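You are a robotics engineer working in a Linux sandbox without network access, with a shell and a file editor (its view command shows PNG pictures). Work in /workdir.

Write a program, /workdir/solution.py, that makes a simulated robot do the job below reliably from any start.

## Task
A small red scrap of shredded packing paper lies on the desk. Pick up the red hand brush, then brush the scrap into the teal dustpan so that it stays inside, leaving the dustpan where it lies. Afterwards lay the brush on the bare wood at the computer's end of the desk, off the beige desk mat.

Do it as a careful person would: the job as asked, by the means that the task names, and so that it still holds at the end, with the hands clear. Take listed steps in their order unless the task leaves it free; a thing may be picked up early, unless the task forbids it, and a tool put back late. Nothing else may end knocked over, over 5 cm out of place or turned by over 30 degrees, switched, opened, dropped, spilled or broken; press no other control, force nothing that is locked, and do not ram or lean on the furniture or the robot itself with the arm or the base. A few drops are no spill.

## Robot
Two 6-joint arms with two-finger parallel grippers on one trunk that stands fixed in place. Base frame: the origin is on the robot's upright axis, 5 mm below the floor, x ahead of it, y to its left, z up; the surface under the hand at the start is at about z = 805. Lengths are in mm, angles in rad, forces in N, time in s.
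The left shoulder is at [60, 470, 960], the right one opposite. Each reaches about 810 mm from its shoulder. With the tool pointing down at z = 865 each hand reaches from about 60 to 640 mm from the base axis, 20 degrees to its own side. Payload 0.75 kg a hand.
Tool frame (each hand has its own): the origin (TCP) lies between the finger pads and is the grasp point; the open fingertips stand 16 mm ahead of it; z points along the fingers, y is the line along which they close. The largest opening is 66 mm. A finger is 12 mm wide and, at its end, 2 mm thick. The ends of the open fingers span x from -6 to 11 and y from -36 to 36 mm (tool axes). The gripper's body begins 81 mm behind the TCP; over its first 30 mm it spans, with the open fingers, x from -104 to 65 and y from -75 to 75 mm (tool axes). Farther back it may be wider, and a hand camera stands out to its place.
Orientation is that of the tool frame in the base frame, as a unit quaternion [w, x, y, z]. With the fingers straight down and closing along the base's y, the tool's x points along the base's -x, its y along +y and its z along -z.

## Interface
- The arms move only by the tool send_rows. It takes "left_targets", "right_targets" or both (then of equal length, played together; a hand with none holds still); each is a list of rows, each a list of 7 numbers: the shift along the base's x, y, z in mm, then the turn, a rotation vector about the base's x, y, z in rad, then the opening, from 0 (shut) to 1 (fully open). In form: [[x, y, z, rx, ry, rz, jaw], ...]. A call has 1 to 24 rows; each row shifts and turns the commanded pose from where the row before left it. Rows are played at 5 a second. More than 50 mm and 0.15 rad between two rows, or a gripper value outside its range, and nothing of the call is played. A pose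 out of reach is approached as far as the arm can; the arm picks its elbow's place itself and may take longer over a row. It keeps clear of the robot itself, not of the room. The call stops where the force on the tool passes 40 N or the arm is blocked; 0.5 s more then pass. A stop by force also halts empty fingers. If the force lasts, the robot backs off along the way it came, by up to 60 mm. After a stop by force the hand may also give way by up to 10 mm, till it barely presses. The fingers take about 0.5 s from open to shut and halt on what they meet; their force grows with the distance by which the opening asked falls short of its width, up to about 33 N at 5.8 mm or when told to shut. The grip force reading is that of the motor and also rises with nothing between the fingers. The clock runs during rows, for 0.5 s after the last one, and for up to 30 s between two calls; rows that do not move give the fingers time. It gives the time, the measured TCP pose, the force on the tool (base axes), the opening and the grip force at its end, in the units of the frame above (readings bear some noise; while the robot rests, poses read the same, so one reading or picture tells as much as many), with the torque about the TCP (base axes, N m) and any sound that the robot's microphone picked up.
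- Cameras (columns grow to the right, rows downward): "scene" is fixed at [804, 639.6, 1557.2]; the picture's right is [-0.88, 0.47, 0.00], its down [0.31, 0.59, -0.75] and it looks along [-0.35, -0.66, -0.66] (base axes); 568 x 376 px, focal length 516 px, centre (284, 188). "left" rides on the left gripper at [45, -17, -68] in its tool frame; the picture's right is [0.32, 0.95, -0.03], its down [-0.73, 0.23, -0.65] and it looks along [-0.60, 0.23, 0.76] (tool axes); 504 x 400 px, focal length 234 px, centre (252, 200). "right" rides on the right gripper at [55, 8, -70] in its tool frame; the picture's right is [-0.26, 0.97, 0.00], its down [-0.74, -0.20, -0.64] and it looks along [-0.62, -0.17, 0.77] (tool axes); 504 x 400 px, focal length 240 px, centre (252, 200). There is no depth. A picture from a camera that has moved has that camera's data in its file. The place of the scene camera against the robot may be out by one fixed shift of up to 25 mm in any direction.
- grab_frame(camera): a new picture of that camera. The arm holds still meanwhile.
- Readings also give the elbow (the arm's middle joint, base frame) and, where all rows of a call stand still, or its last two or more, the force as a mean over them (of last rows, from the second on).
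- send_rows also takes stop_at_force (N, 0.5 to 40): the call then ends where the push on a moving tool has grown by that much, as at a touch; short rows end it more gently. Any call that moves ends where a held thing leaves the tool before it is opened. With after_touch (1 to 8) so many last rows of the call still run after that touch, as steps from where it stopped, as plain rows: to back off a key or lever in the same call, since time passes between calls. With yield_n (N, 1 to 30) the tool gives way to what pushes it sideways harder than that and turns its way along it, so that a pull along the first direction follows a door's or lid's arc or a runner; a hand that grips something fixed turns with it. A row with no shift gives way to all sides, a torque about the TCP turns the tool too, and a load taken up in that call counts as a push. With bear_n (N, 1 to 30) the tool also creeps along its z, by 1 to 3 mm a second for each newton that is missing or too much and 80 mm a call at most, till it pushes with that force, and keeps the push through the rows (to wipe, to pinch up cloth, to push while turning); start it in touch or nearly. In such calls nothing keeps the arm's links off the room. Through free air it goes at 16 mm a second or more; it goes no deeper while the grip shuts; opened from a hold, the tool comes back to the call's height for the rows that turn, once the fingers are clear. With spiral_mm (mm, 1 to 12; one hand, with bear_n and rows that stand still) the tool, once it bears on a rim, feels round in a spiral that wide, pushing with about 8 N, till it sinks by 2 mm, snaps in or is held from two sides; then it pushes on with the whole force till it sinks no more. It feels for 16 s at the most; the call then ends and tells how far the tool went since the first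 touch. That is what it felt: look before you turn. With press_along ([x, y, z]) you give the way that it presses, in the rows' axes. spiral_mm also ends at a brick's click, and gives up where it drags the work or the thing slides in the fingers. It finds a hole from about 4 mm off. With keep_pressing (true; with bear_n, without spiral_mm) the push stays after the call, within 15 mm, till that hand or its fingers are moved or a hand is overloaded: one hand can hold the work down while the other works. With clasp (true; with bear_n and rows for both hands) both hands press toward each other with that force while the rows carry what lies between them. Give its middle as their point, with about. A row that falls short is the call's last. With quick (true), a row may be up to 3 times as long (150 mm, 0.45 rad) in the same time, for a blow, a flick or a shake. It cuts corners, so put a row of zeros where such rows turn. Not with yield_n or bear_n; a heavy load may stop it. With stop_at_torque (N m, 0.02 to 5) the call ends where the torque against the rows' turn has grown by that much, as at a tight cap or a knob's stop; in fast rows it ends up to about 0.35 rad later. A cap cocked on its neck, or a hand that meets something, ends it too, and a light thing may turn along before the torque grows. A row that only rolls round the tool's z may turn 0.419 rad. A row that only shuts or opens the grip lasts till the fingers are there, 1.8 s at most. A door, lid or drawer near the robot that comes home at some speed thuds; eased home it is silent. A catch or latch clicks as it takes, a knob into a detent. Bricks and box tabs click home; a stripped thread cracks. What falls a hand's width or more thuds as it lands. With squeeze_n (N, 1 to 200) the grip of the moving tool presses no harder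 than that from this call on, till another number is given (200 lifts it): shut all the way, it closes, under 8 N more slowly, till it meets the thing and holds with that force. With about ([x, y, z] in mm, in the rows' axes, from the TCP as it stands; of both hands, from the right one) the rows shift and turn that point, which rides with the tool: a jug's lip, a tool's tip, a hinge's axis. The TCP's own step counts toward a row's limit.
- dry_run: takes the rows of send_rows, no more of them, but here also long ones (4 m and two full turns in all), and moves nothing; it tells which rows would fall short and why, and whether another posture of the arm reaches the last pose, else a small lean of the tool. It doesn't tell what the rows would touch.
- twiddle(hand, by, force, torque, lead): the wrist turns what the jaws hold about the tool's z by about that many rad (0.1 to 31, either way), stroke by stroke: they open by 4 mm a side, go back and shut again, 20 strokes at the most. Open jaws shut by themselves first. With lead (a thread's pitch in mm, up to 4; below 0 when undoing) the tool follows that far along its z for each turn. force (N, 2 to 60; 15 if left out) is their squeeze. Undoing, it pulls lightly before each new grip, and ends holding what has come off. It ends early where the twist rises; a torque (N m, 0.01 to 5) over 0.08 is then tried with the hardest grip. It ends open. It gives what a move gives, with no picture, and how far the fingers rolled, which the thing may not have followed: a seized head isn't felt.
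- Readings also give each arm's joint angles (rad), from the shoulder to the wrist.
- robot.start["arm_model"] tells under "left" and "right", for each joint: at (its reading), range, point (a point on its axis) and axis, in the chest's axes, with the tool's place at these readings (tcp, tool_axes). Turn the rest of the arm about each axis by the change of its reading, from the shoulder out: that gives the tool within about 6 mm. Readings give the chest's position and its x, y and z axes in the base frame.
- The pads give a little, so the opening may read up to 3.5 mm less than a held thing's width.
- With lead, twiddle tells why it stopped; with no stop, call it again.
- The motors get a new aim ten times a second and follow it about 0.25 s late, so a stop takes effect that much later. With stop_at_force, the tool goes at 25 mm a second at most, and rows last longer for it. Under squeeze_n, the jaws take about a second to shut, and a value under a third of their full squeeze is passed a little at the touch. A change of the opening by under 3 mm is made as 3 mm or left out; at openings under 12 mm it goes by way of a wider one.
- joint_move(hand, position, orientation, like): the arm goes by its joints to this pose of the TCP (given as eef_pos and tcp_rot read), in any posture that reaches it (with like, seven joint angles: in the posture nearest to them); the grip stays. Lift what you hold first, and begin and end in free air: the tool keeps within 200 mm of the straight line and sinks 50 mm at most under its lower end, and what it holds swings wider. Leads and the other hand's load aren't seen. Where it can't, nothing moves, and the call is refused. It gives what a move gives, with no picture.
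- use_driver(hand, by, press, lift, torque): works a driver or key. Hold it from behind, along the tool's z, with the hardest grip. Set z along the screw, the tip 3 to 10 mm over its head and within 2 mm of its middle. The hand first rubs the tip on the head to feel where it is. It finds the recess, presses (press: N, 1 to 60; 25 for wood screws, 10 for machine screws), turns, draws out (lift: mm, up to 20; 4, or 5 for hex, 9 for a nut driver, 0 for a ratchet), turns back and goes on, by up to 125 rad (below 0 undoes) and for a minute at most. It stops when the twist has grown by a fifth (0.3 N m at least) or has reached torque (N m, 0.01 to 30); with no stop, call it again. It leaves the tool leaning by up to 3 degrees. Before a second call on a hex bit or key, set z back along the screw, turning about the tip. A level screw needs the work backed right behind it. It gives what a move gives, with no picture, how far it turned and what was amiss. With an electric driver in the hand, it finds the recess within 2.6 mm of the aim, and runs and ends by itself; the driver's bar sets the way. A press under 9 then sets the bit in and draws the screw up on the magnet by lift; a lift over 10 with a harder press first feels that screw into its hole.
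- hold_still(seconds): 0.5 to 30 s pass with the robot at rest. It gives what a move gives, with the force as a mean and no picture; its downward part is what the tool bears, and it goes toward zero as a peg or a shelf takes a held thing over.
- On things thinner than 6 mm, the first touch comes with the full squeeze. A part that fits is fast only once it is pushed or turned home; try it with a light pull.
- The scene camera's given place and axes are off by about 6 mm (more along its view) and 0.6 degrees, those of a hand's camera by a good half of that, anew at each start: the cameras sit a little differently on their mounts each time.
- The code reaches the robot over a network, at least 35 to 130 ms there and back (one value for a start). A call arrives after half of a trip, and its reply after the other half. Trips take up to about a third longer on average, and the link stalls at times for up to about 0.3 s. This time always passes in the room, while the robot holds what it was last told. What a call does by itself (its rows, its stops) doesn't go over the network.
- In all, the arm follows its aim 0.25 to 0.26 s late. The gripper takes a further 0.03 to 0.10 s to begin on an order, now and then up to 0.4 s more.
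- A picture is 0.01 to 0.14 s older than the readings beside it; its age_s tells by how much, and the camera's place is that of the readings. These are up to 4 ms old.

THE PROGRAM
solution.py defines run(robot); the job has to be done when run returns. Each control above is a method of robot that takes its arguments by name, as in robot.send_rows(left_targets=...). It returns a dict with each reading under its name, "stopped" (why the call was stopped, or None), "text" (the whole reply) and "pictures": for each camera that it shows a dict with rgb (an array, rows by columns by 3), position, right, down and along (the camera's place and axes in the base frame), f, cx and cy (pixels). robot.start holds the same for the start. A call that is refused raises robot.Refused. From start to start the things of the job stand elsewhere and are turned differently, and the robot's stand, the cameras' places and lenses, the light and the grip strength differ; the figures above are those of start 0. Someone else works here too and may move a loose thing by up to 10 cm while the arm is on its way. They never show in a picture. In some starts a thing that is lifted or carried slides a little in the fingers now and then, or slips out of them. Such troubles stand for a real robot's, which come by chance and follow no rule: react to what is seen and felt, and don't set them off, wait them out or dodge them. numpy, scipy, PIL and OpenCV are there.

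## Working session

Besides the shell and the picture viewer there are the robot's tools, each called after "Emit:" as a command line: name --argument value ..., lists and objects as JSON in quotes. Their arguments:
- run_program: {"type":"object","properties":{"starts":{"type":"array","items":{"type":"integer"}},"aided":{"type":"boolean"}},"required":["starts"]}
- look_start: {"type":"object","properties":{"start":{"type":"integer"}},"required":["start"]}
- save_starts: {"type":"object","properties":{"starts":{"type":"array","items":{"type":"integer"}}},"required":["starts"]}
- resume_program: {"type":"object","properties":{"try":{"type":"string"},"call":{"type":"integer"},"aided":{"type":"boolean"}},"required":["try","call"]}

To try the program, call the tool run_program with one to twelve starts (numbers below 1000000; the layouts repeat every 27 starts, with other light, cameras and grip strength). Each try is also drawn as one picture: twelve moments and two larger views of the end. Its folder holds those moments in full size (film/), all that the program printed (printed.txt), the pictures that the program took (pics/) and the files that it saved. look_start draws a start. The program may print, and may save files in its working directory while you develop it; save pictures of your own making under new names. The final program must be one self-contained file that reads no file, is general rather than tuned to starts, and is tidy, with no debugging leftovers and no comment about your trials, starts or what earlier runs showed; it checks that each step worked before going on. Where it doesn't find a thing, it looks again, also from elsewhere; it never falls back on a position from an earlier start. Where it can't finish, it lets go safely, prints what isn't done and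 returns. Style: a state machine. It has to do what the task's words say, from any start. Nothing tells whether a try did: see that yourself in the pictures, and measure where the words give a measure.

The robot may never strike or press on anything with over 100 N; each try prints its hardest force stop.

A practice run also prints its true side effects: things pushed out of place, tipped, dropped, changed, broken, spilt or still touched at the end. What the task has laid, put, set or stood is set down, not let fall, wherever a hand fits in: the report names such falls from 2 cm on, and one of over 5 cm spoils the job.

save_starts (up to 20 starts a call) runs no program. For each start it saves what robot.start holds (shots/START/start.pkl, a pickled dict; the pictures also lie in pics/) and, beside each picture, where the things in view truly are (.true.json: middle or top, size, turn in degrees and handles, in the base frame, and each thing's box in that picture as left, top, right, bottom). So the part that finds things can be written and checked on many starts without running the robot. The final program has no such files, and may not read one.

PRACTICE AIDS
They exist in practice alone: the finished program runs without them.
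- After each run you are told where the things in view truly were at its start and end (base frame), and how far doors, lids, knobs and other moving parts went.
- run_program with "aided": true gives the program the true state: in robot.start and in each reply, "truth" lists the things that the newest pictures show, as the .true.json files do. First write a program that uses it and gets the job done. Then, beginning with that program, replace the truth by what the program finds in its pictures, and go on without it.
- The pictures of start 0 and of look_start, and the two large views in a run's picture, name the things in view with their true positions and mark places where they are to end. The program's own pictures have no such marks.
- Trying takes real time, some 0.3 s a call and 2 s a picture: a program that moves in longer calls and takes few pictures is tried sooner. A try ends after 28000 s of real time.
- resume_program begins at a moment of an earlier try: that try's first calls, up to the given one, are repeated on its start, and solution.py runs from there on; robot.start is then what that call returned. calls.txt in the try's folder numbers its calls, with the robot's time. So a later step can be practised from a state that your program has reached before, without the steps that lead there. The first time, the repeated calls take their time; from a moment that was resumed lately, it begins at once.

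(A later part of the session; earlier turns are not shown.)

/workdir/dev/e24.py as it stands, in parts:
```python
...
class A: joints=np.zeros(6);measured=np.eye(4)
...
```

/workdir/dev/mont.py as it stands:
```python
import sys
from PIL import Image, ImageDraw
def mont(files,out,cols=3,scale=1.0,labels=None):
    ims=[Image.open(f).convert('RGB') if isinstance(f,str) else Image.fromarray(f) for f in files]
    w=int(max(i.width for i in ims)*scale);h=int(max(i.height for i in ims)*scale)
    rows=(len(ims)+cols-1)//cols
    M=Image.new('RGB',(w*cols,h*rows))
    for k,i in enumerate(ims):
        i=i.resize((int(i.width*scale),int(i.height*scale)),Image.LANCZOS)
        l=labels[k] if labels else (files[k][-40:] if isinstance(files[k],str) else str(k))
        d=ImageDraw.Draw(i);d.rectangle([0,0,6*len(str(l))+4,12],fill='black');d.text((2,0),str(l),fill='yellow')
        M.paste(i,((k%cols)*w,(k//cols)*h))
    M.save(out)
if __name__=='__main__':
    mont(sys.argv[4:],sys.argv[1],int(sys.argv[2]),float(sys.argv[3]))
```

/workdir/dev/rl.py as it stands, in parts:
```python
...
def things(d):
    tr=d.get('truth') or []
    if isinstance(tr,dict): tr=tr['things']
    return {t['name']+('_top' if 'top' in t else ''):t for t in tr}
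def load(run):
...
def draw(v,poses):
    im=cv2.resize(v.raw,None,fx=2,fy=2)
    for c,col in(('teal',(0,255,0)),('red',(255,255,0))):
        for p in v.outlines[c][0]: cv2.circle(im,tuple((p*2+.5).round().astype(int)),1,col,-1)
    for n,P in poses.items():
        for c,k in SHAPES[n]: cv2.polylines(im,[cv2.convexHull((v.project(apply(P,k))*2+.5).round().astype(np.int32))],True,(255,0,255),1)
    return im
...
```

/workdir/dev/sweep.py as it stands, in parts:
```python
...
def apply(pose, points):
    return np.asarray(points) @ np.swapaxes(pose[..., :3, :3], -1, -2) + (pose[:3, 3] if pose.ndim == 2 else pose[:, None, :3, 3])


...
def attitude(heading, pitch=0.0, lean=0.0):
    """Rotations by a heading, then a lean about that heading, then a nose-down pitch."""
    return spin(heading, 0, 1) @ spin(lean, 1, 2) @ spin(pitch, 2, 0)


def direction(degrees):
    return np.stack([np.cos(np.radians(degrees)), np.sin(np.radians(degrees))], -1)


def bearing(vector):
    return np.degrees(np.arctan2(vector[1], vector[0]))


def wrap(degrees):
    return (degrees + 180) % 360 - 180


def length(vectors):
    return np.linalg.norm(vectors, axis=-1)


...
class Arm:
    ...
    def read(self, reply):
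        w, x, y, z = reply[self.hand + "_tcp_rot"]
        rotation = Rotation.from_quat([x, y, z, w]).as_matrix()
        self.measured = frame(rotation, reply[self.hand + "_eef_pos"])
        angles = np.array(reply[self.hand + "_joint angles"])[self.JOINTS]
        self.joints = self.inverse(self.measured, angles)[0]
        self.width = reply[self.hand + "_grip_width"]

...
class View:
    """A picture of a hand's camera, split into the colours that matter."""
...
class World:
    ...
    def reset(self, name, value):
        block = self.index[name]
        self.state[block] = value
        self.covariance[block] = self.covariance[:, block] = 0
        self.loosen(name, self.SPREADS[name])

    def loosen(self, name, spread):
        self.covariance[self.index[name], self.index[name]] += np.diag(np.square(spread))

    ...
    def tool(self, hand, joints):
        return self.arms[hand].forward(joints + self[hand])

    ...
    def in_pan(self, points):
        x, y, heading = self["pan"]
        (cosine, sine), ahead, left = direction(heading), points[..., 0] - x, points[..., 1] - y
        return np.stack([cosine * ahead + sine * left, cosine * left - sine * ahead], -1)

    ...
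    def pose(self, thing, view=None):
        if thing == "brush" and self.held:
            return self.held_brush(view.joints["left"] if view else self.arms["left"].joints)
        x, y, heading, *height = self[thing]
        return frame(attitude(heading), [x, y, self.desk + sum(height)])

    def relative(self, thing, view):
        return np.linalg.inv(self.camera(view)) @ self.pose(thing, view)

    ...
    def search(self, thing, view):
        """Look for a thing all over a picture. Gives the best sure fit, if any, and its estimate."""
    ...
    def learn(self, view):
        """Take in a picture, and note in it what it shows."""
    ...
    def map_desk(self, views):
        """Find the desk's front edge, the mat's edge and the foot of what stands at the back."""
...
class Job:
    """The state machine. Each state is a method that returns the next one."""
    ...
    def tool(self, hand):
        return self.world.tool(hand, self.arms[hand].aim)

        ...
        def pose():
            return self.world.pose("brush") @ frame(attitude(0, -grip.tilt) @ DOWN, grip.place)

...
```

View /workdir/dev/m.png

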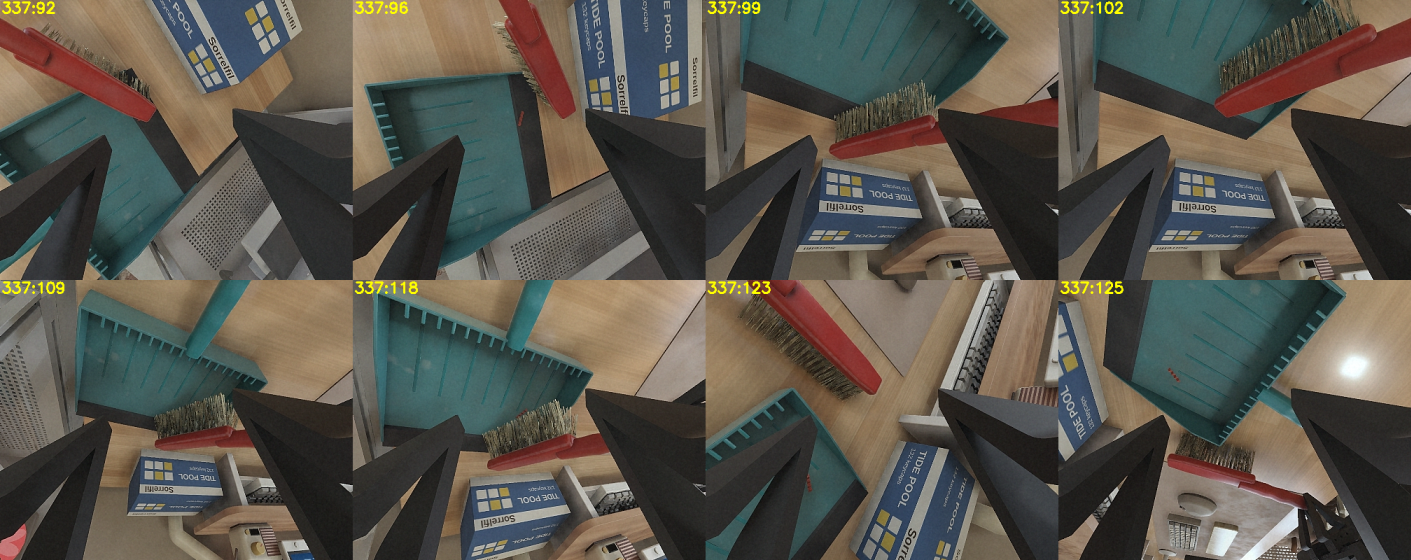

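```bash
cd /workdir/dev && cat > e28.py <<'EOF'
"true scrap, pan and brush tip after each left call: e28.py run first last"
from rl import *
L=pickle.load(open(f'../runs/{sys.argv[1]}/log.pkl','rb'));T={};i=lambda v:' '.join('%d'%round(float(k)) for k in np.ravel(v));p0=None
for n,d in enumerate(L):
    t=things(d);T.update(t)
    if 'dustpan' not in T: continue
    P=T['dustpan'];p=np.r_[P['centre'][:2],P['yaw']];p0=p if p0 is None else p0
    if int(sys.argv[2])<=n<=int(sys.argv[3]) and 'left_targets' in d['call'][1]:
        o=p[:2]+171.5*direction(p[2]);R=direction([p[2]+180,p[2]+270]).T;s=T['paper shred'];B=T['hand brush'];w,x,y,z=d['left_tcp_rot'];lean=np.degrees(np.arcsin(Rotation.from_quat([x,y,z,w]).as_matrix()[2,1]))
        pit=np.degrees(np.arccos(min(1,np.cos(np.radians(B['tilt']))/np.cos(np.radians(lean)))));tip=B['centre']+attitude(B['yaw'],pit,lean)@[138,0,-39]
        print(n,'rows',len(d['call'][1]['left_targets']),'S',i([*(s['centre'][:2]-o)@R,(s['yaw']-p[2])%180,s['tilt']]),'' if 'paper shred' in t else 'old','pan',i([*(p[:2]-p0[:2])@R,wrap(p[2]-p0[2])]),'tip',i((tip[:2]-o)@R),'h/p/l',i([B['yaw'],pit,lean]))
EOF
python e28.py 053_start336 48 66; echo; python e28.py 053_start331 30 48; echo; python e28.py 053_start337 44 122
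cat > e29.py <<'EOF'
"stroke outcomes from spy logs"
import re,sys,glob,numpy as np
rows=[]
for f in sorted(sum((glob.glob(f'../runs/{a}*/spy.txt') for a in sys.argv[1:]),[])):
    S=plan=None;done=False
    for l in open(f):
        m=re.search(r'TRUE S\[(-?\d+) (-?\d+) a(\d+) t(\d+)\] dpan\[(.*?)\]',l)
        if m and l.startswith('   ->'):
            N=np.array(list(map(int,m.groups()[:3])),float);dp=np.array(m.group(5).split(),float)
            if plan and done:
                tg=np.array(plan[-2:],float);w=tg-S[:2];d=np.hypot(*w);w/=d;c=np.degrees(np.arctan2(w[1],w[0]));e=N[:2]-tg;phi=int(plan[0])
                rows.append((abs(phi) if abs(phi)>30 else 0,plan[3],'%s phi%s/%s p%-5s d%3d off%3d>%3d along%4d side%4d  [%d %d]>[%d %d] pan%d'%(f[8:11]+':'+f.split('start')[1][:3],plan[0],plan[1],plan[3],d,(S[2]-c+90)%180-90,(N[2]-c+90)%180-90,e@w,np.cross([*w,0],[*e,0])[2]*(np.sign(phi) or 1),*S[:2],*tg,np.hypot(*(dp-DP)[:2]))))
            S=N;DP=dp;plan=None
        m=re.search(r'plan .*phi(-?\d+)/(-?\d+) h(-?\d+) p([\d-]+) (?:r\d+ )?->\[(-?\d+) (-?\d+)\]',l)
        if m: plan=m.groups();done=False
        if l.startswith('WITHDRAW'): done=True
for r in sorted(rows): print(r[2])
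EOF
python e29.py 053
```

```text
50 rows 22 S -63 90 73 0  pan 0 0 0 tip -71 114 h/p/l -14 2 -2
55 rows 4 S -63 90 73 0  pan 0 0 0 tip -73 120 h/p/l -13 2 20
56 rows 7 S -2 60 90 1  pan 16 -6 -3 tip -8 84 h/p/l -11 7 20
60 rows 13 S -3 60 90 1 old pan 17 -6 -3 tip -61 37 h/p/l -16 10 -30
66 rows 21 S 27 42 175 10  pan 17 -6 -3 tip 11 77 h/p/l -26 3 -3

32 rows 4 S -82 55 132 0  pan 0 0 0 tip -111 30 h/p/l -74 6 -21
33 rows 8 S 13 61 84 10  pan 0 0 0 tip 4 41 h/p/l -76 8 -21
35 rows 1 S 13 61 84 10 old pan 0 0 0 tip 25 40 h/p/l -76 6 -21
39 rows 13 S 13 61 84 10 old pan 0 0 0 tip -22 88 h/p/l -71 10 25
43 rows 18 S 39 63 82 10  pan 12 -6 -2 tip 8 66 h/p/l -2 10 -2
46 rows 3 S 39 63 82 10  pan 12 -6 -2 tip 22 62 h/p/l -5 11 -3

44 rows 5 S -40 -162 84 0 old pan 0 0 0 tip 24 -164 h/p/l -15 11 2
47 rows 24 S -41 -162 84 0  pan 0 0 0 tip -53 -191 h/p/l -31 0 3
48 rows 1 S -41 -162 84 0  pan 0 0 0 tip -63 -184 h/p/l -31 0 2
54 rows 4 S -41 -162 84 0  pan 0 0 0 tip -68 -182 h/p/l -31 0 24
55 rows 9 S -37 -129 79 0  pan 0 0 0 tip -58 -102 h/p/l -24 14 25
57 rows 6 S -37 -136 86 0  pan 0 0 0 tip -19 -182 h/p/l -24 14 25
63 rows 16 S -37 -136 86 0  pan 0 0 0 tip -66 -157 h/p/l -41 0 3
67 rows 4 S -38 -136 85 9  pan 0 0 0 tip -65 -142 h/p/l -42 0 25
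68 rows 5 S -28 -115 99 0  pan 0 0 0 tip -49 -98 h/p/l -34 12 26
70 rows 6 S -28 -115 99 0 old pan 0 0 0 tip -25 -186 h/p/l -33 14 26
73 rows 12 S -28 -115 99 0  pan 0 0 0 tip -56 -143 h/p/l -37 0 4
77 rows 6 S -28 -115 99 0  pan 0 0 0 tip -65 -147 h/p/l -31 11 26
78 rows 5 S -18 -102 99 0  pan 0 0 0 tip -35 -104 h/p/l -30 16 26
80 rows 9 S -18 -102 99 0 old pan 0 0 0 tip -14 -167 h/p/l -37 17 4
83 rows 12 S -8 -94 116 0  pan 0 0 0 tip -36 -82 h/p/l -74 0 25
86 rows 1 S -8 -94 116 0 old pan 0 0 0 tip -44 -87 h/p/l -73 0 25
87 rows 4 S -9 -95 116 0 old pan 1 1 0 tip -15 -80 h/p/l -69 0 26
89 rows 1 S 26 -63 55 10  pan 1 1 0 tip 1 -69 h/p/l -69 0 26
91 rows 1 S 26 -63 55 10 old pan 1 1 0 tip 9 -69 h/p/l -67 7 26
95 rows 7 S 26 -63 55 10 old pan 1 1 0 tip -50 -90 h/p/l -63 23 24
98 rows 24 S 38 -51 63 10  pan 1 1 0 tip -3 -29 h/p/l -33 22 1
100 rows 1 S 38 -51 63 10 old pan 1 1 0 tip -6 -36 h/p/l -32 22 1
101 rows 9 S 38 -51 63 10 old pan 1 1 0 tip 92 -32 h/p/l -31 23 1
105 rows 5 S 55 -52 65 10 old pan -14 -2 -2 tip 44 -40 h/p/l -31 22 1
116 rows 2 S 102 -69 150 0  pan -14 -2 -2 tip 43 -46 h/p/l -31 28 0
120 rows 24 S 103 -71 150 0  pan -47 -31 -12 tip 113 -132 h/p/l -23 22 -24
121 rows 9 S 103 -71 150 0  pan -47 -31 -12 tip 161 -206 h/p/l -4 4 -2
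053:325 phi8/8 p12-12 d 86 off 22> 82 along  -1 side   1  [-77 36]>[-48 -45] pan0
053:330 phi0/0 p12-12 d152 off 28>-89 along   0 side   2  [-79 144]>[-75 -8] pan0
053:331 phi0/0 p12-12 d 78 off-84>-88 along  -2 side   5  [39 63]>[115 45] pan0
053:333 phi0/0 p12-12 d 71 off-66>-78 along   0 side   8  [50 21]>[115 -8] pan0
053:334 phi-8/-8 p12-12 d163 off-24>-81 along   0 side   5  [-36 139]>[-22 -24] pan0
053:337 phi0/0 p12-12 d195 off-71> 88 along   8 side   2  [163 -174]>[-32 -160] pan0
053:329 phi0/0 p18-18 d228 off-28> 89 along   2 side -11  [-92 191]>[-15 -24] pan0
053:337 phi-77/-77 p2-14  d 54 off 12> 25 along -31 side   2  [-37 -136]>[-22 -84] pan0
053:337 phi-77/-77 p2-14  d 78 off  0>  2 along -52 side   0  [-41 -162]>[-32 -84] pan0
053:334 phi77/77 p4-4   d142 off 12> 18 along  23 side   8  [-27 -25]>[115 -24] pan0
053:336 phi-77/-77 p4-4   d 94 off 16> 21 along  15 side  -6  [27 42]>[115 8] pan0
053:336 phi88/88 p10-10 d115 off 69>-87 along -11 side   0  [38 -186]>[-75 -160] pan0
053:337 phi-88/-88 p17-17 d 33 off 31> 31 along -17 side   4  [-28 -115]>[-15 -84] pan0
053:325 phi88/88 p4-4   d163 off  5>  4 along  13 side  -1  [-47 -43]>[115 -24] pan0
053:329 phi88/88 p4-4   d140 off 16> 59 along   6 side   6  [-25 -30]>[115 -24] pan0
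053:330 phi88/88 p4-4   d187 off  6>  1 along -13 side   1  [-72 -8]>[115 -24] pan0
053:331 phi88/88 p4-4   d120 off-53> 76 along   0 side  -5  [-82 55]>[38 66] pan0
053:332 phi88/88 p4-4   d 64 off 73>-83 along   2 side   0  [38 14]>[95 45] pan1
053:332 phi88/88 p4-4   d 94 off 25>-88 along   1 side   5  [-55 -9]>[38 8] pan1
053:333 phi88/88 p4-4   d106 off-70> 86 along  11 side  -3  [-68 20]>[38 24] pan0
053:336 phi-88/-88 p4-4   d193 off-73> 15 along -88 side  13  [-67 91]>[115 24] pan18
053:336 phi88/88 p4-4   d228 off-12> -6 along  24 side  -9  [-64 -162]>[-75 66] pan0
053:337 phi88/88 p4-4   d203 off-65>-85 along  16 side  -6  [381 -144]>[180 -178] pan0
053:346 phi-88/-88 p4-4   d189 off-55>-50 along   7 side  -6  [-43 80]>[115 -24] pan0
053:346 phi88/88 p4-4   d211 off -6>  0 along  13 side  -5  [-46 -145]>[-48 66] pan0
053:337 phi-100/-100 p2-14  d 58 off 81> 45 along  10 side -31  [-18 -102]>[38 -84] pan1
053:346 phi180/180 p22-22 d155 off 88> 89 along  -1 side  -1  [107 -160]>[-48 -146] pan0
053:337 phi205/205 p22-22 d 57 off 56>-36 along   5 side -24  [38 -51]>[95 -45] pan15
```

```bash
cd /workdir/dev && cat > e30.py <<'EOF'
"accuracy and oddities from spy logs"
import re,sys,glob,numpy as np
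for f in sorted(sum((glob.glob(f'../runs/{a}*/spy.txt') for a in sys.argv[1:]),[])):
    t=open(f).read();e=[np.hypot(int(a)-int(c),int(b)-int(d)) for a,b,c,d in re.findall(r'-> S\[(-?\d+) (-?\d+)\]  TRUE S\[(-?\d+) (-?\d+)',t)]
    b=np.abs(np.array(re.findall(r'berr\[(-?\d+) (-?\d+) z(-?\d+)',t),float).reshape(-1,3))
    p=np.array(re.findall(r' r \w* .*? p\((\d+) ([\d.]+) ([\d.]+)\)',t),float)
    print(f[8:20],'Serr max %d'%max(e+[0]),'berr',b.max(0) if len(b) else '','pics',len(p),'pan surprise med %.1f max %.1f agree<.85: %d'%(np.median(p[:,2]),p[:,2].max(),(p[:,1]<.85).sum()),'found',t.count('found-'),*['%s%d'%(k[:2],t.count('\n'+k)) for k in('SWEEP','PEEK','UNCOVER','REGRIP','RECOVER') if t.count('\n'+k)])
EOF
python e30.py 053 052; cat data.py; cat e15.py
```

```text
052_start272 Serr max 413 berr [14.  4.  5.] pics 51 pan surprise med 1.3 max 6.5 agree<.85: 23 found 15 SW10 PE3 UN3
052_start273 Serr max 154 berr [2. 4. 4.] pics 65 pan surprise med 0.9 max 10.9 agree<.85: 18 found 7 SW8 PE4 UN4 RE1
052_start283 Serr max 6 berr [16. 10.  8.] pics 32 pan surprise med 1.1 max 8.1 agree<.85: 5 found 5 SW6 PE1 UN1 RE7
052_start286 Serr max 3 berr [2. 5. 3.] pics 25 pan surprise med 1.3 max 3.3 agree<.85: 5 found 4 SW5
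052_start293 Serr max 102 berr [4. 4. 5.] pics 46 pan surprise med 1.2 max 4.4 agree<.85: 23 found 3 SW10 PE1 UN1 RE1
052_start294 Serr max 5 berr [2. 3. 3.] pics 32 pan surprise med 0.7 max 3.6 agree<.85: 8 found 6 SW6 PE1 UN1
052_start295 Serr max 290 berr [260. 147.  35.] pics 46 pan surprise med 1.0 max 5.8 agree<.85: 15 found 5 SW6 PE1 UN1 RE7
052_start316 Serr max 312 berr [378. 244.  27.] pics 28 pan surprise med 1.4 max 4.6 agree<.85: 6 found 5 SW6
053_start325 Serr max 3 berr [2. 4. 2.] pics 16 pan surprise med 1.4 max 3.0 agree<.85: 6 found 5 SW2
053_start329 Serr max 3 berr [2. 1. 4.] pics 15 pan surprise med 1.0 max 1.8 agree<.85: 7 found 4 SW2
053_start330 Serr max 2 berr [2. 1. 4.] pics 16 pan surprise med 1.4 max 3.6 agree<.85: 6 found 4 SW2
053_start331 Serr max 2 berr [2. 3. 2.] pics 14 pan surprise med 1.1 max 10.4 agree<.85: 4 found 3 SW3
053_start332 Serr max 2 berr [3. 2. 3.] pics 15 pan surprise med 1.1 max 4.2 agree<.85: 6 found 3 SW2
053_start333 Serr max 2 berr [1. 2. 2.] pics 13 pan surprise med 1.7 max 2.5 agree<.85: 6 found 2 SW2
053_start334 Serr max 2 berr [1. 2. 3.] pics 15 pan surprise med 1.5 max 4.5 agree<.85: 6 found 2 SW2
053_start336 Serr max 6 berr [3. 2. 2.] pics 20 pan surprise med 1.1 max 5.1 agree<.85: 5 found 4 SW4
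053_start337 Serr max 10 berr [7. 3. 3.] pics 38 pan surprise med 1.2 max 6.6 agree<.85: 14 found 10 SW7 PE1 RE1
053_start346 Serr max 5 berr [3. 3. 2.] pics 17 pan surprise med 1.1 max 2.9 agree<.85: 4 found 4 SW3
"replay logs through the filter and keep, for each picture, the world and the true scrap"
import sys,glob,copy,pickle,os
from sweep import *
def one(f):
    L=pickle.load(open(f,'rb'));name=f.split('/')[-2]
    class F: start=L[0]
    job=Job(F);w=job.world;A=job.left;closed=False;out=[];epoch=0;known={}
    for a in job.arms.values(): a.robot=None
    for n,d in enumerate(L[1:],1):
        _,k=d['call'];T={t['name']+('_top' if 'top' in t else ''):t for t in d.get('truth') or []}
        if 'left_targets' in k and w.held: epoch+=1
        if 'dustpan' in T: P=T['dustpan']
        if 'paper shred' in T and 'P' in dir(): known[epoch]=(np.array(T['paper shred']['centre'][:2])-P['centre'][:2]-171.5*direction(P['yaw']))@direction([P['yaw']+180,P['yaw']+270]).T
        if 'pic' in d:
            if len(out)>=70: break
            v=View(d['cam'],d['pic'],job.arms);job.views.append(v);w.learn(v);out.append([name,n,copy.deepcopy(w),d['cam'],d['pic'],epoch]);continue
        for h,a in job.arms.items():
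            a.read(d)
            for row in k.get(h+'_targets',[]): a.jaw=row[6]
        if A.jaw==0 and not w.mat: w.map_desk(job.views)
        if not w.held and 15<A.width<26:
            t=(np.linalg.inv(w.pose('brush'))@w.tool('left',A.joints))[:3,3];w.reset('grip',[t[0],0,t[2],0,0]);w.held=True
        if closed and A.jaw==1:
            if w.held: Q=w.pose('brush');w.held=False;w.reset('brush',[*Q[:2,3],bearing(Q[:,0]),0])
            w.loosen('brush',[30,30,5,1])
        closed=A.jaw==0
    for o in out:
        o[5]=known.get(o[5])
        for e in('front','mat','back','end','shelf'): setattr(o[2],e,getattr(w,e))
    pickle.dump(out,open(f'/workdir/dev/data/{name}.pkl','wb'))
if __name__=='__main__':
    from multiprocessing import Pool
    Pool(2).map(one,sorted(sum((glob.glob(f'/workdir/runs/{a}*/log.pkl') for a in sys.argv[1:]),[])),1)
import sys,glob,pickle
from sweep import *
np.set_printoptions(suppress=True)
from multiprocessing import Pool
def crop(w,v,pic,p,txt):
    px=v.project(apply(np.linalg.inv(w.camera(v)),np.r_[p,w.desk+2+w.floor(p)]))
    if not(0<px[0]<504 and 0<px[1]<400): return None
    im=cv2.resize(cv2.getRectSubPix(np.asarray(pic['rgb'],np.uint8),(50,50),tuple(px.round()+.5)),None,fx=2,fy=2)[...,::-1].copy()
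    for k,t in enumerate(txt): cv2.putText(im,t,(1,10+86*k),0,.35,(0,255,255))
    return im
def one(f):
    hit=[];fp=[];miss=[]
    for name,n,w,cam,pic,T in pickle.load(open(f,'rb')):
        if 'pan' not in w.known: continue
        v=View(cam,pic,w.arms);ok=False
        for s in w.scraps(v):
            d=length(w.camera(v)[:3,3]-np.r_[s.place,w.desk])
            if T is not None and length(w.in_pan(s.place)-T)<18: ok=True;hit.append((length(w.in_pan(s.place)-T),2*length(s.half),s.contrast,d))
            elif T is not None and 'start78' not in name or s.contrast<.2 or length(s.half)<9: fp.append((s.contrast,crop(w,v,pic,s.place,[f'{name[9:]} {n}'+'?'*(T is None),'L%d c%.2f'%(2*length(s.half),s.contrast)])))
        if T is not None and not ok and 'start78' not in name and not v.masks['red'][tuple(np.clip(v.project(apply(np.linalg.inv(w.camera(v)),np.r_[w.from_pan(T),w.desk]))[::-1].astype(int),0,[399,503]))]: miss.append(crop(w,v,pic,w.from_pan(T),[f'{name[9:]} {n}','d%d'%length(w.camera(v)[:3,3]-np.r_[w.from_pan(T),w.desk])]))
    return hit,fp,miss
R=Pool(2).map(one,sorted(glob.glob('data/%s*.pkl'%(sys.argv[1] if len(sys.argv)>1 else ''))));hit,fp,miss=[sum((r[k] for r in R),[]) for k in range(3)]
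fp=[m for c,m in sorted(fp,key=lambda e:-e[0]) if m is not None];miss=[m for m in miss if m is not None and m[40:60,40:60].max()>75]
print(len(hit),len(fp),len(miss));print(np.percentile(hit,[2,10,50,90,98],axis=0).round(2).T)
ims=(fp[:48]+[miss[0]*0]*48)[:48 if len(fp)>32 else 32 if len(fp)>16 else 16]+miss[::len(miss)//48+1];ims+=[ims[0]*0]*(-len(ims)%16)
cv2.imwrite('m.png',np.vstack([np.hstack(ims[k:k+16]) for k in range(0,len(ims),16)]))
```

```bash
cd /workdir/dev && sed -i 's/w\.scraps(/w.specks(/g' e15.py e24.py again.py && sed -i "s/for e in('front','mat','back','end','shelf')/for e in('front','mat','back','end','shelf','flank')/" data.py && cat > e31.py <<'EOF'
"replay with posture noise: errors of scrap in pan frame and of scrap relative to brush"
import sys,glob,pickle
from sweep import *
np.set_printoptions(precision=1,suppress=True)
def one(a):
    f,K=a;L=pickle.load(open(f,'rb'))
    class F: start=L[0]
    job=Job(F);w=job.world;A=job.left;closed=False;E=[];last={h:a.joints for h,a in job.arms.items()}
    for n,d in enumerate(L[1:],1):
        _,k=d['call'];T={t['name']+('_top' if 'top' in t else ''):t for t in d.get('truth') or []}
        if 'pic' in d:
            for h,a in job.arms.items(): w.loosen(h,[K*np.abs(a.joints-last[h]).max()]*6);last[h]=a.joints
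            v=View(d['cam'],d['pic'],job.arms);job.views.append(v);w.learn(v)
            if w.held and {'dustpan','paper shred','hand brush'}<=set(T):
                P=T['dustpan'];rel=lambda p:(np.array(p[:2])-P['centre'][:2]-171.5*direction(P['yaw']))@direction([P['yaw']+180,P['yaw']+270]).T
                be=w.in_pan(apply(w.pose('brush'),[-138,0,39]))-rel(T['hand brush']['centre'])
                for s in v.specks:
                    e=w.in_pan(s.place)-rel(T['paper shred']['centre'])
                    if s.plain and length(e)<25 and 'pan' in v.things: E.append([length(e),length(e-be)])
            continue
        for h,a in job.arms.items():
            a.read(d)
            for row in k.get(h+'_targets',[]): a.jaw=row[6]
        if A.jaw==0 and not w.mat: w.map_desk(job.views)
        if not w.held and 15<A.width<26:
            t=(np.linalg.inv(w.pose('brush'))@w.tool('left',A.joints))[:3,3];w.reset('grip',[t[0],0,t[2],0,0]);w.held=True
        if closed and A.jaw==1:
            if w.held: Q=w.pose('brush');w.held=False;w.reset('brush',[*Q[:2,3],bearing(Q[:,0]),0])
            w.loosen('brush',[30,30,5,1])
        closed=A.jaw==0
    return E
from multiprocessing import Pool
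fs=sorted(sum((glob.glob(f'/workdir/runs/{a}*/log.pkl') for a in sys.argv[1:]),[]))
for K in(0,.002,.005):
    E=np.array(sum(Pool(2).map(one,[(f,K) for f in fs],1),[]));print(K,len(E),np.percentile(E,[50,90,100],axis=0).T.round(1).tolist())
EOF
time python e31.py 053_start337 053_start336 053_start346 053_start331 052_start286 052_start294
```

```text
0 61 [[1.9, 4.6, 10.4], [2.1, 5.1, 11.7]]
0.002 61 [[1.9, 5.0, 10.4], [2.1, 5.3, 12.0]]
0.005 61 [[2.0, 5.0, 10.3], [2.0, 4.9, 12.2]]
real	2m9.002s
user	2m58.324s
sys	0m1.682s
```

```bash
cd /workdir/dev && python data.py 053_start337 && cat > e32.py <<'EOF'
"draw fits: e32.py run n,n"
from rl import *
D={d[1]:d for d in pickle.load(open(f'data/{sys.argv[1]}.pkl','rb'))};ims=[]
for n in map(int,sys.argv[2].split(',')):
    _,_,w,cam,pic,T=D[n];v=View(cam,pic,w.arms);v.raw=np.asarray(pic['rgb'],np.uint8);im=draw(v,{t:w.relative(t,v) for t in('pan','brush')})
    for p in v.outlines['dark'][0]: cv2.circle(im,tuple((p*2+.5).round().astype(int)),1,(255,128,0),-1)
    ims.append(im[...,::-1])
cv2.imwrite('m.png',cv2.resize(np.hstack(ims),None,fx=.7,fy=.7,interpolation=cv2.INTER_AREA))
EOF
python e32.py 053_start337 99,118
```

```text
(no output)
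```

View /workdir/dev/m.png

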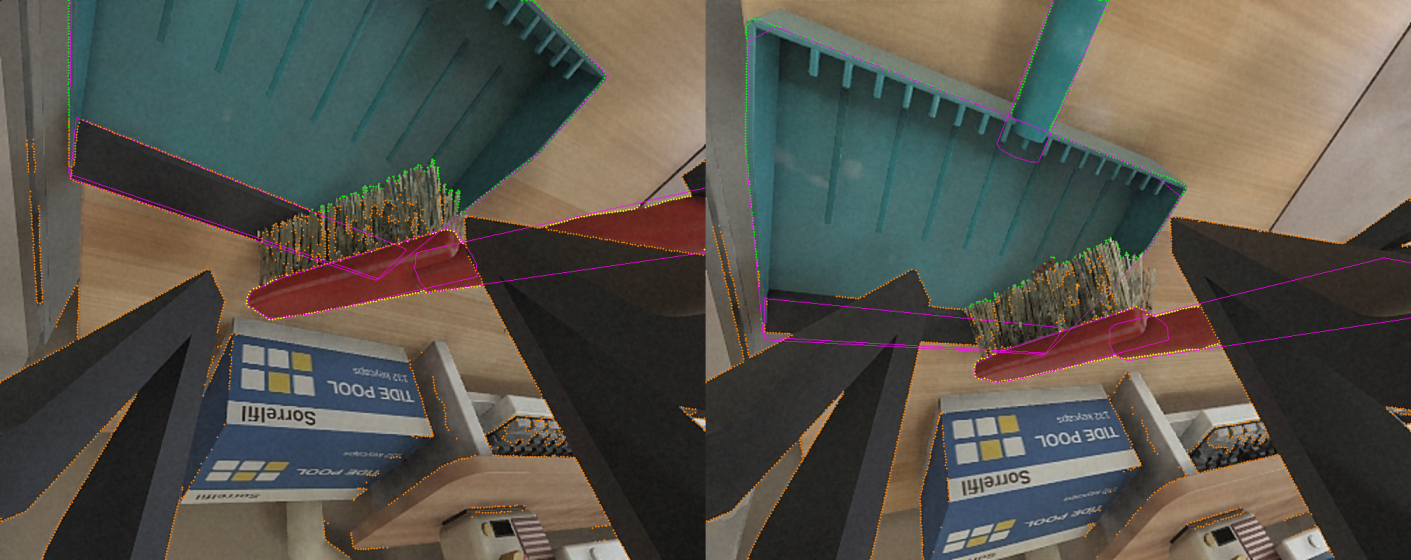

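```bash
cd /workdir/dev && sed -n '/    def strokes/,/    def route/p' ../src/40_plan.py
```

```text
    def strokes(self, scrap, targets):
        """The best strokes to the targets. Gives the target, whether the scrap will lie badly, and the stroke."""
        world = self.world
        distance, course = length(targets - scrap.place), bearing((targets - scrap.place).T)
        headings = wrap(course[:, None] - STYLES[:, 0])
        target, style = np.nonzero((headings > -115) & (headings < 30))
        first, last, low, high, lean, ahead, run_up, through, cost = STYLES[style].T
        heading, way, distance = headings[target, style], direction(course[target]), distance[target]
        start, end = (np.c_[scrap.place + way * progress[:, None] - ahead[:, None] * direction(turned), turned, pitch, lean]
                      for progress, turned, pitch in ((-run_up - scrap.extent(way), heading, low),
                                                      (distance + through, heading + first - last, high)))
        places, angles = np.split(course_of(start, end, 14), [2], -1)
        drift = np.tan(np.radians(np.maximum(np.abs(first) - 15, 0) * (np.abs(first) < 45))) * distance
        end_on = (lean == 0) & (scrap.extent(direction(heading + 90)) < 8)
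        cost = cost * (0.6 + distance / 250) + (drift / 8) ** 2 + 1.5 * end_on

        # The lip is a small step, over which a low brush rolls the scrap. If the brush crosses it heel
        # first, it has to lie nearly along the lip, and the scrap has to lead with one end.
        before, after = world.in_pan(scrap.place), world.in_pan(targets[target])
        inward = wrap(heading - world["pan"][2])

        def lie_after(travel):
            lie = pushed_lie(bearing(scrap.half), heading, lean != 0, travel)
            slant = np.sign(inward) * (lie - world["pan"][2] - 90) % 180
            return lie, (np.abs(inward) > 90) & ((slant < 14) | (slant > 128))

        badly = lie_after(np.maximum(-before[0] - scrap.extent(direction(world["pan"][2])), 0))[1]
        skew = np.maximum(np.abs(inward) - 90, 0)
        cost += crosses_lip(before, after) * (0.4 * np.maximum(low - 4, 0) + low * skew / 70 + 4 * (lean == 0)
                                              + np.maximum(skew - 25, 0) ** 2 / 60 + 3 * badly)
        for place, failure in self.failures:
            if length(place - scrap.place) < 30:
                unlike = length((angles[0] - failure.start[2:]) / [20, 10, 20]) + np.abs(STYLES[failure.style, 0] - first) / 40
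                cost += 1.5 * np.exp(-unlike)
        lie, badly = lie_after(distance)
        outcome = 2 * target + (badly & (after[:, 0] < 0) & (np.abs(after[:, 1]) < 110))
        trailing = (lean != 0) & (np.abs(first) > 80) & (np.abs(wrap(course[target] - world["pan"][2])) < 35)
        roughly = cost + self.risk(places[[0, 6, -1]], angles[[0, 6, -1]], trailing).max(0)
        order = np.lexsort((roughly, outcome))
        promising = order[np.arange(len(order)) - np.searchsorted(outcome[order], outcome[order]) < 8]
        total = np.full(len(cost), np.inf)
        places, angles = places[:, promising], angles[:, promising]
        on_heel = (self.heel_room(places, angles) < -4.5).mean(0)
        total[promising] = cost[promising] + self.risk(places, angles, trailing[promising]).max(0) + 4 * on_heel
        for kind in np.unique(outcome):
            best = np.where(outcome == kind, total, np.inf).argmin()
            stroke = Stroke(scrap.place, targets[kind // 2], lie[best], style[best], total[best], start[best], end[best])
            yield kind // 2, kind % 2, stroke

    def route(self, scrap):
```

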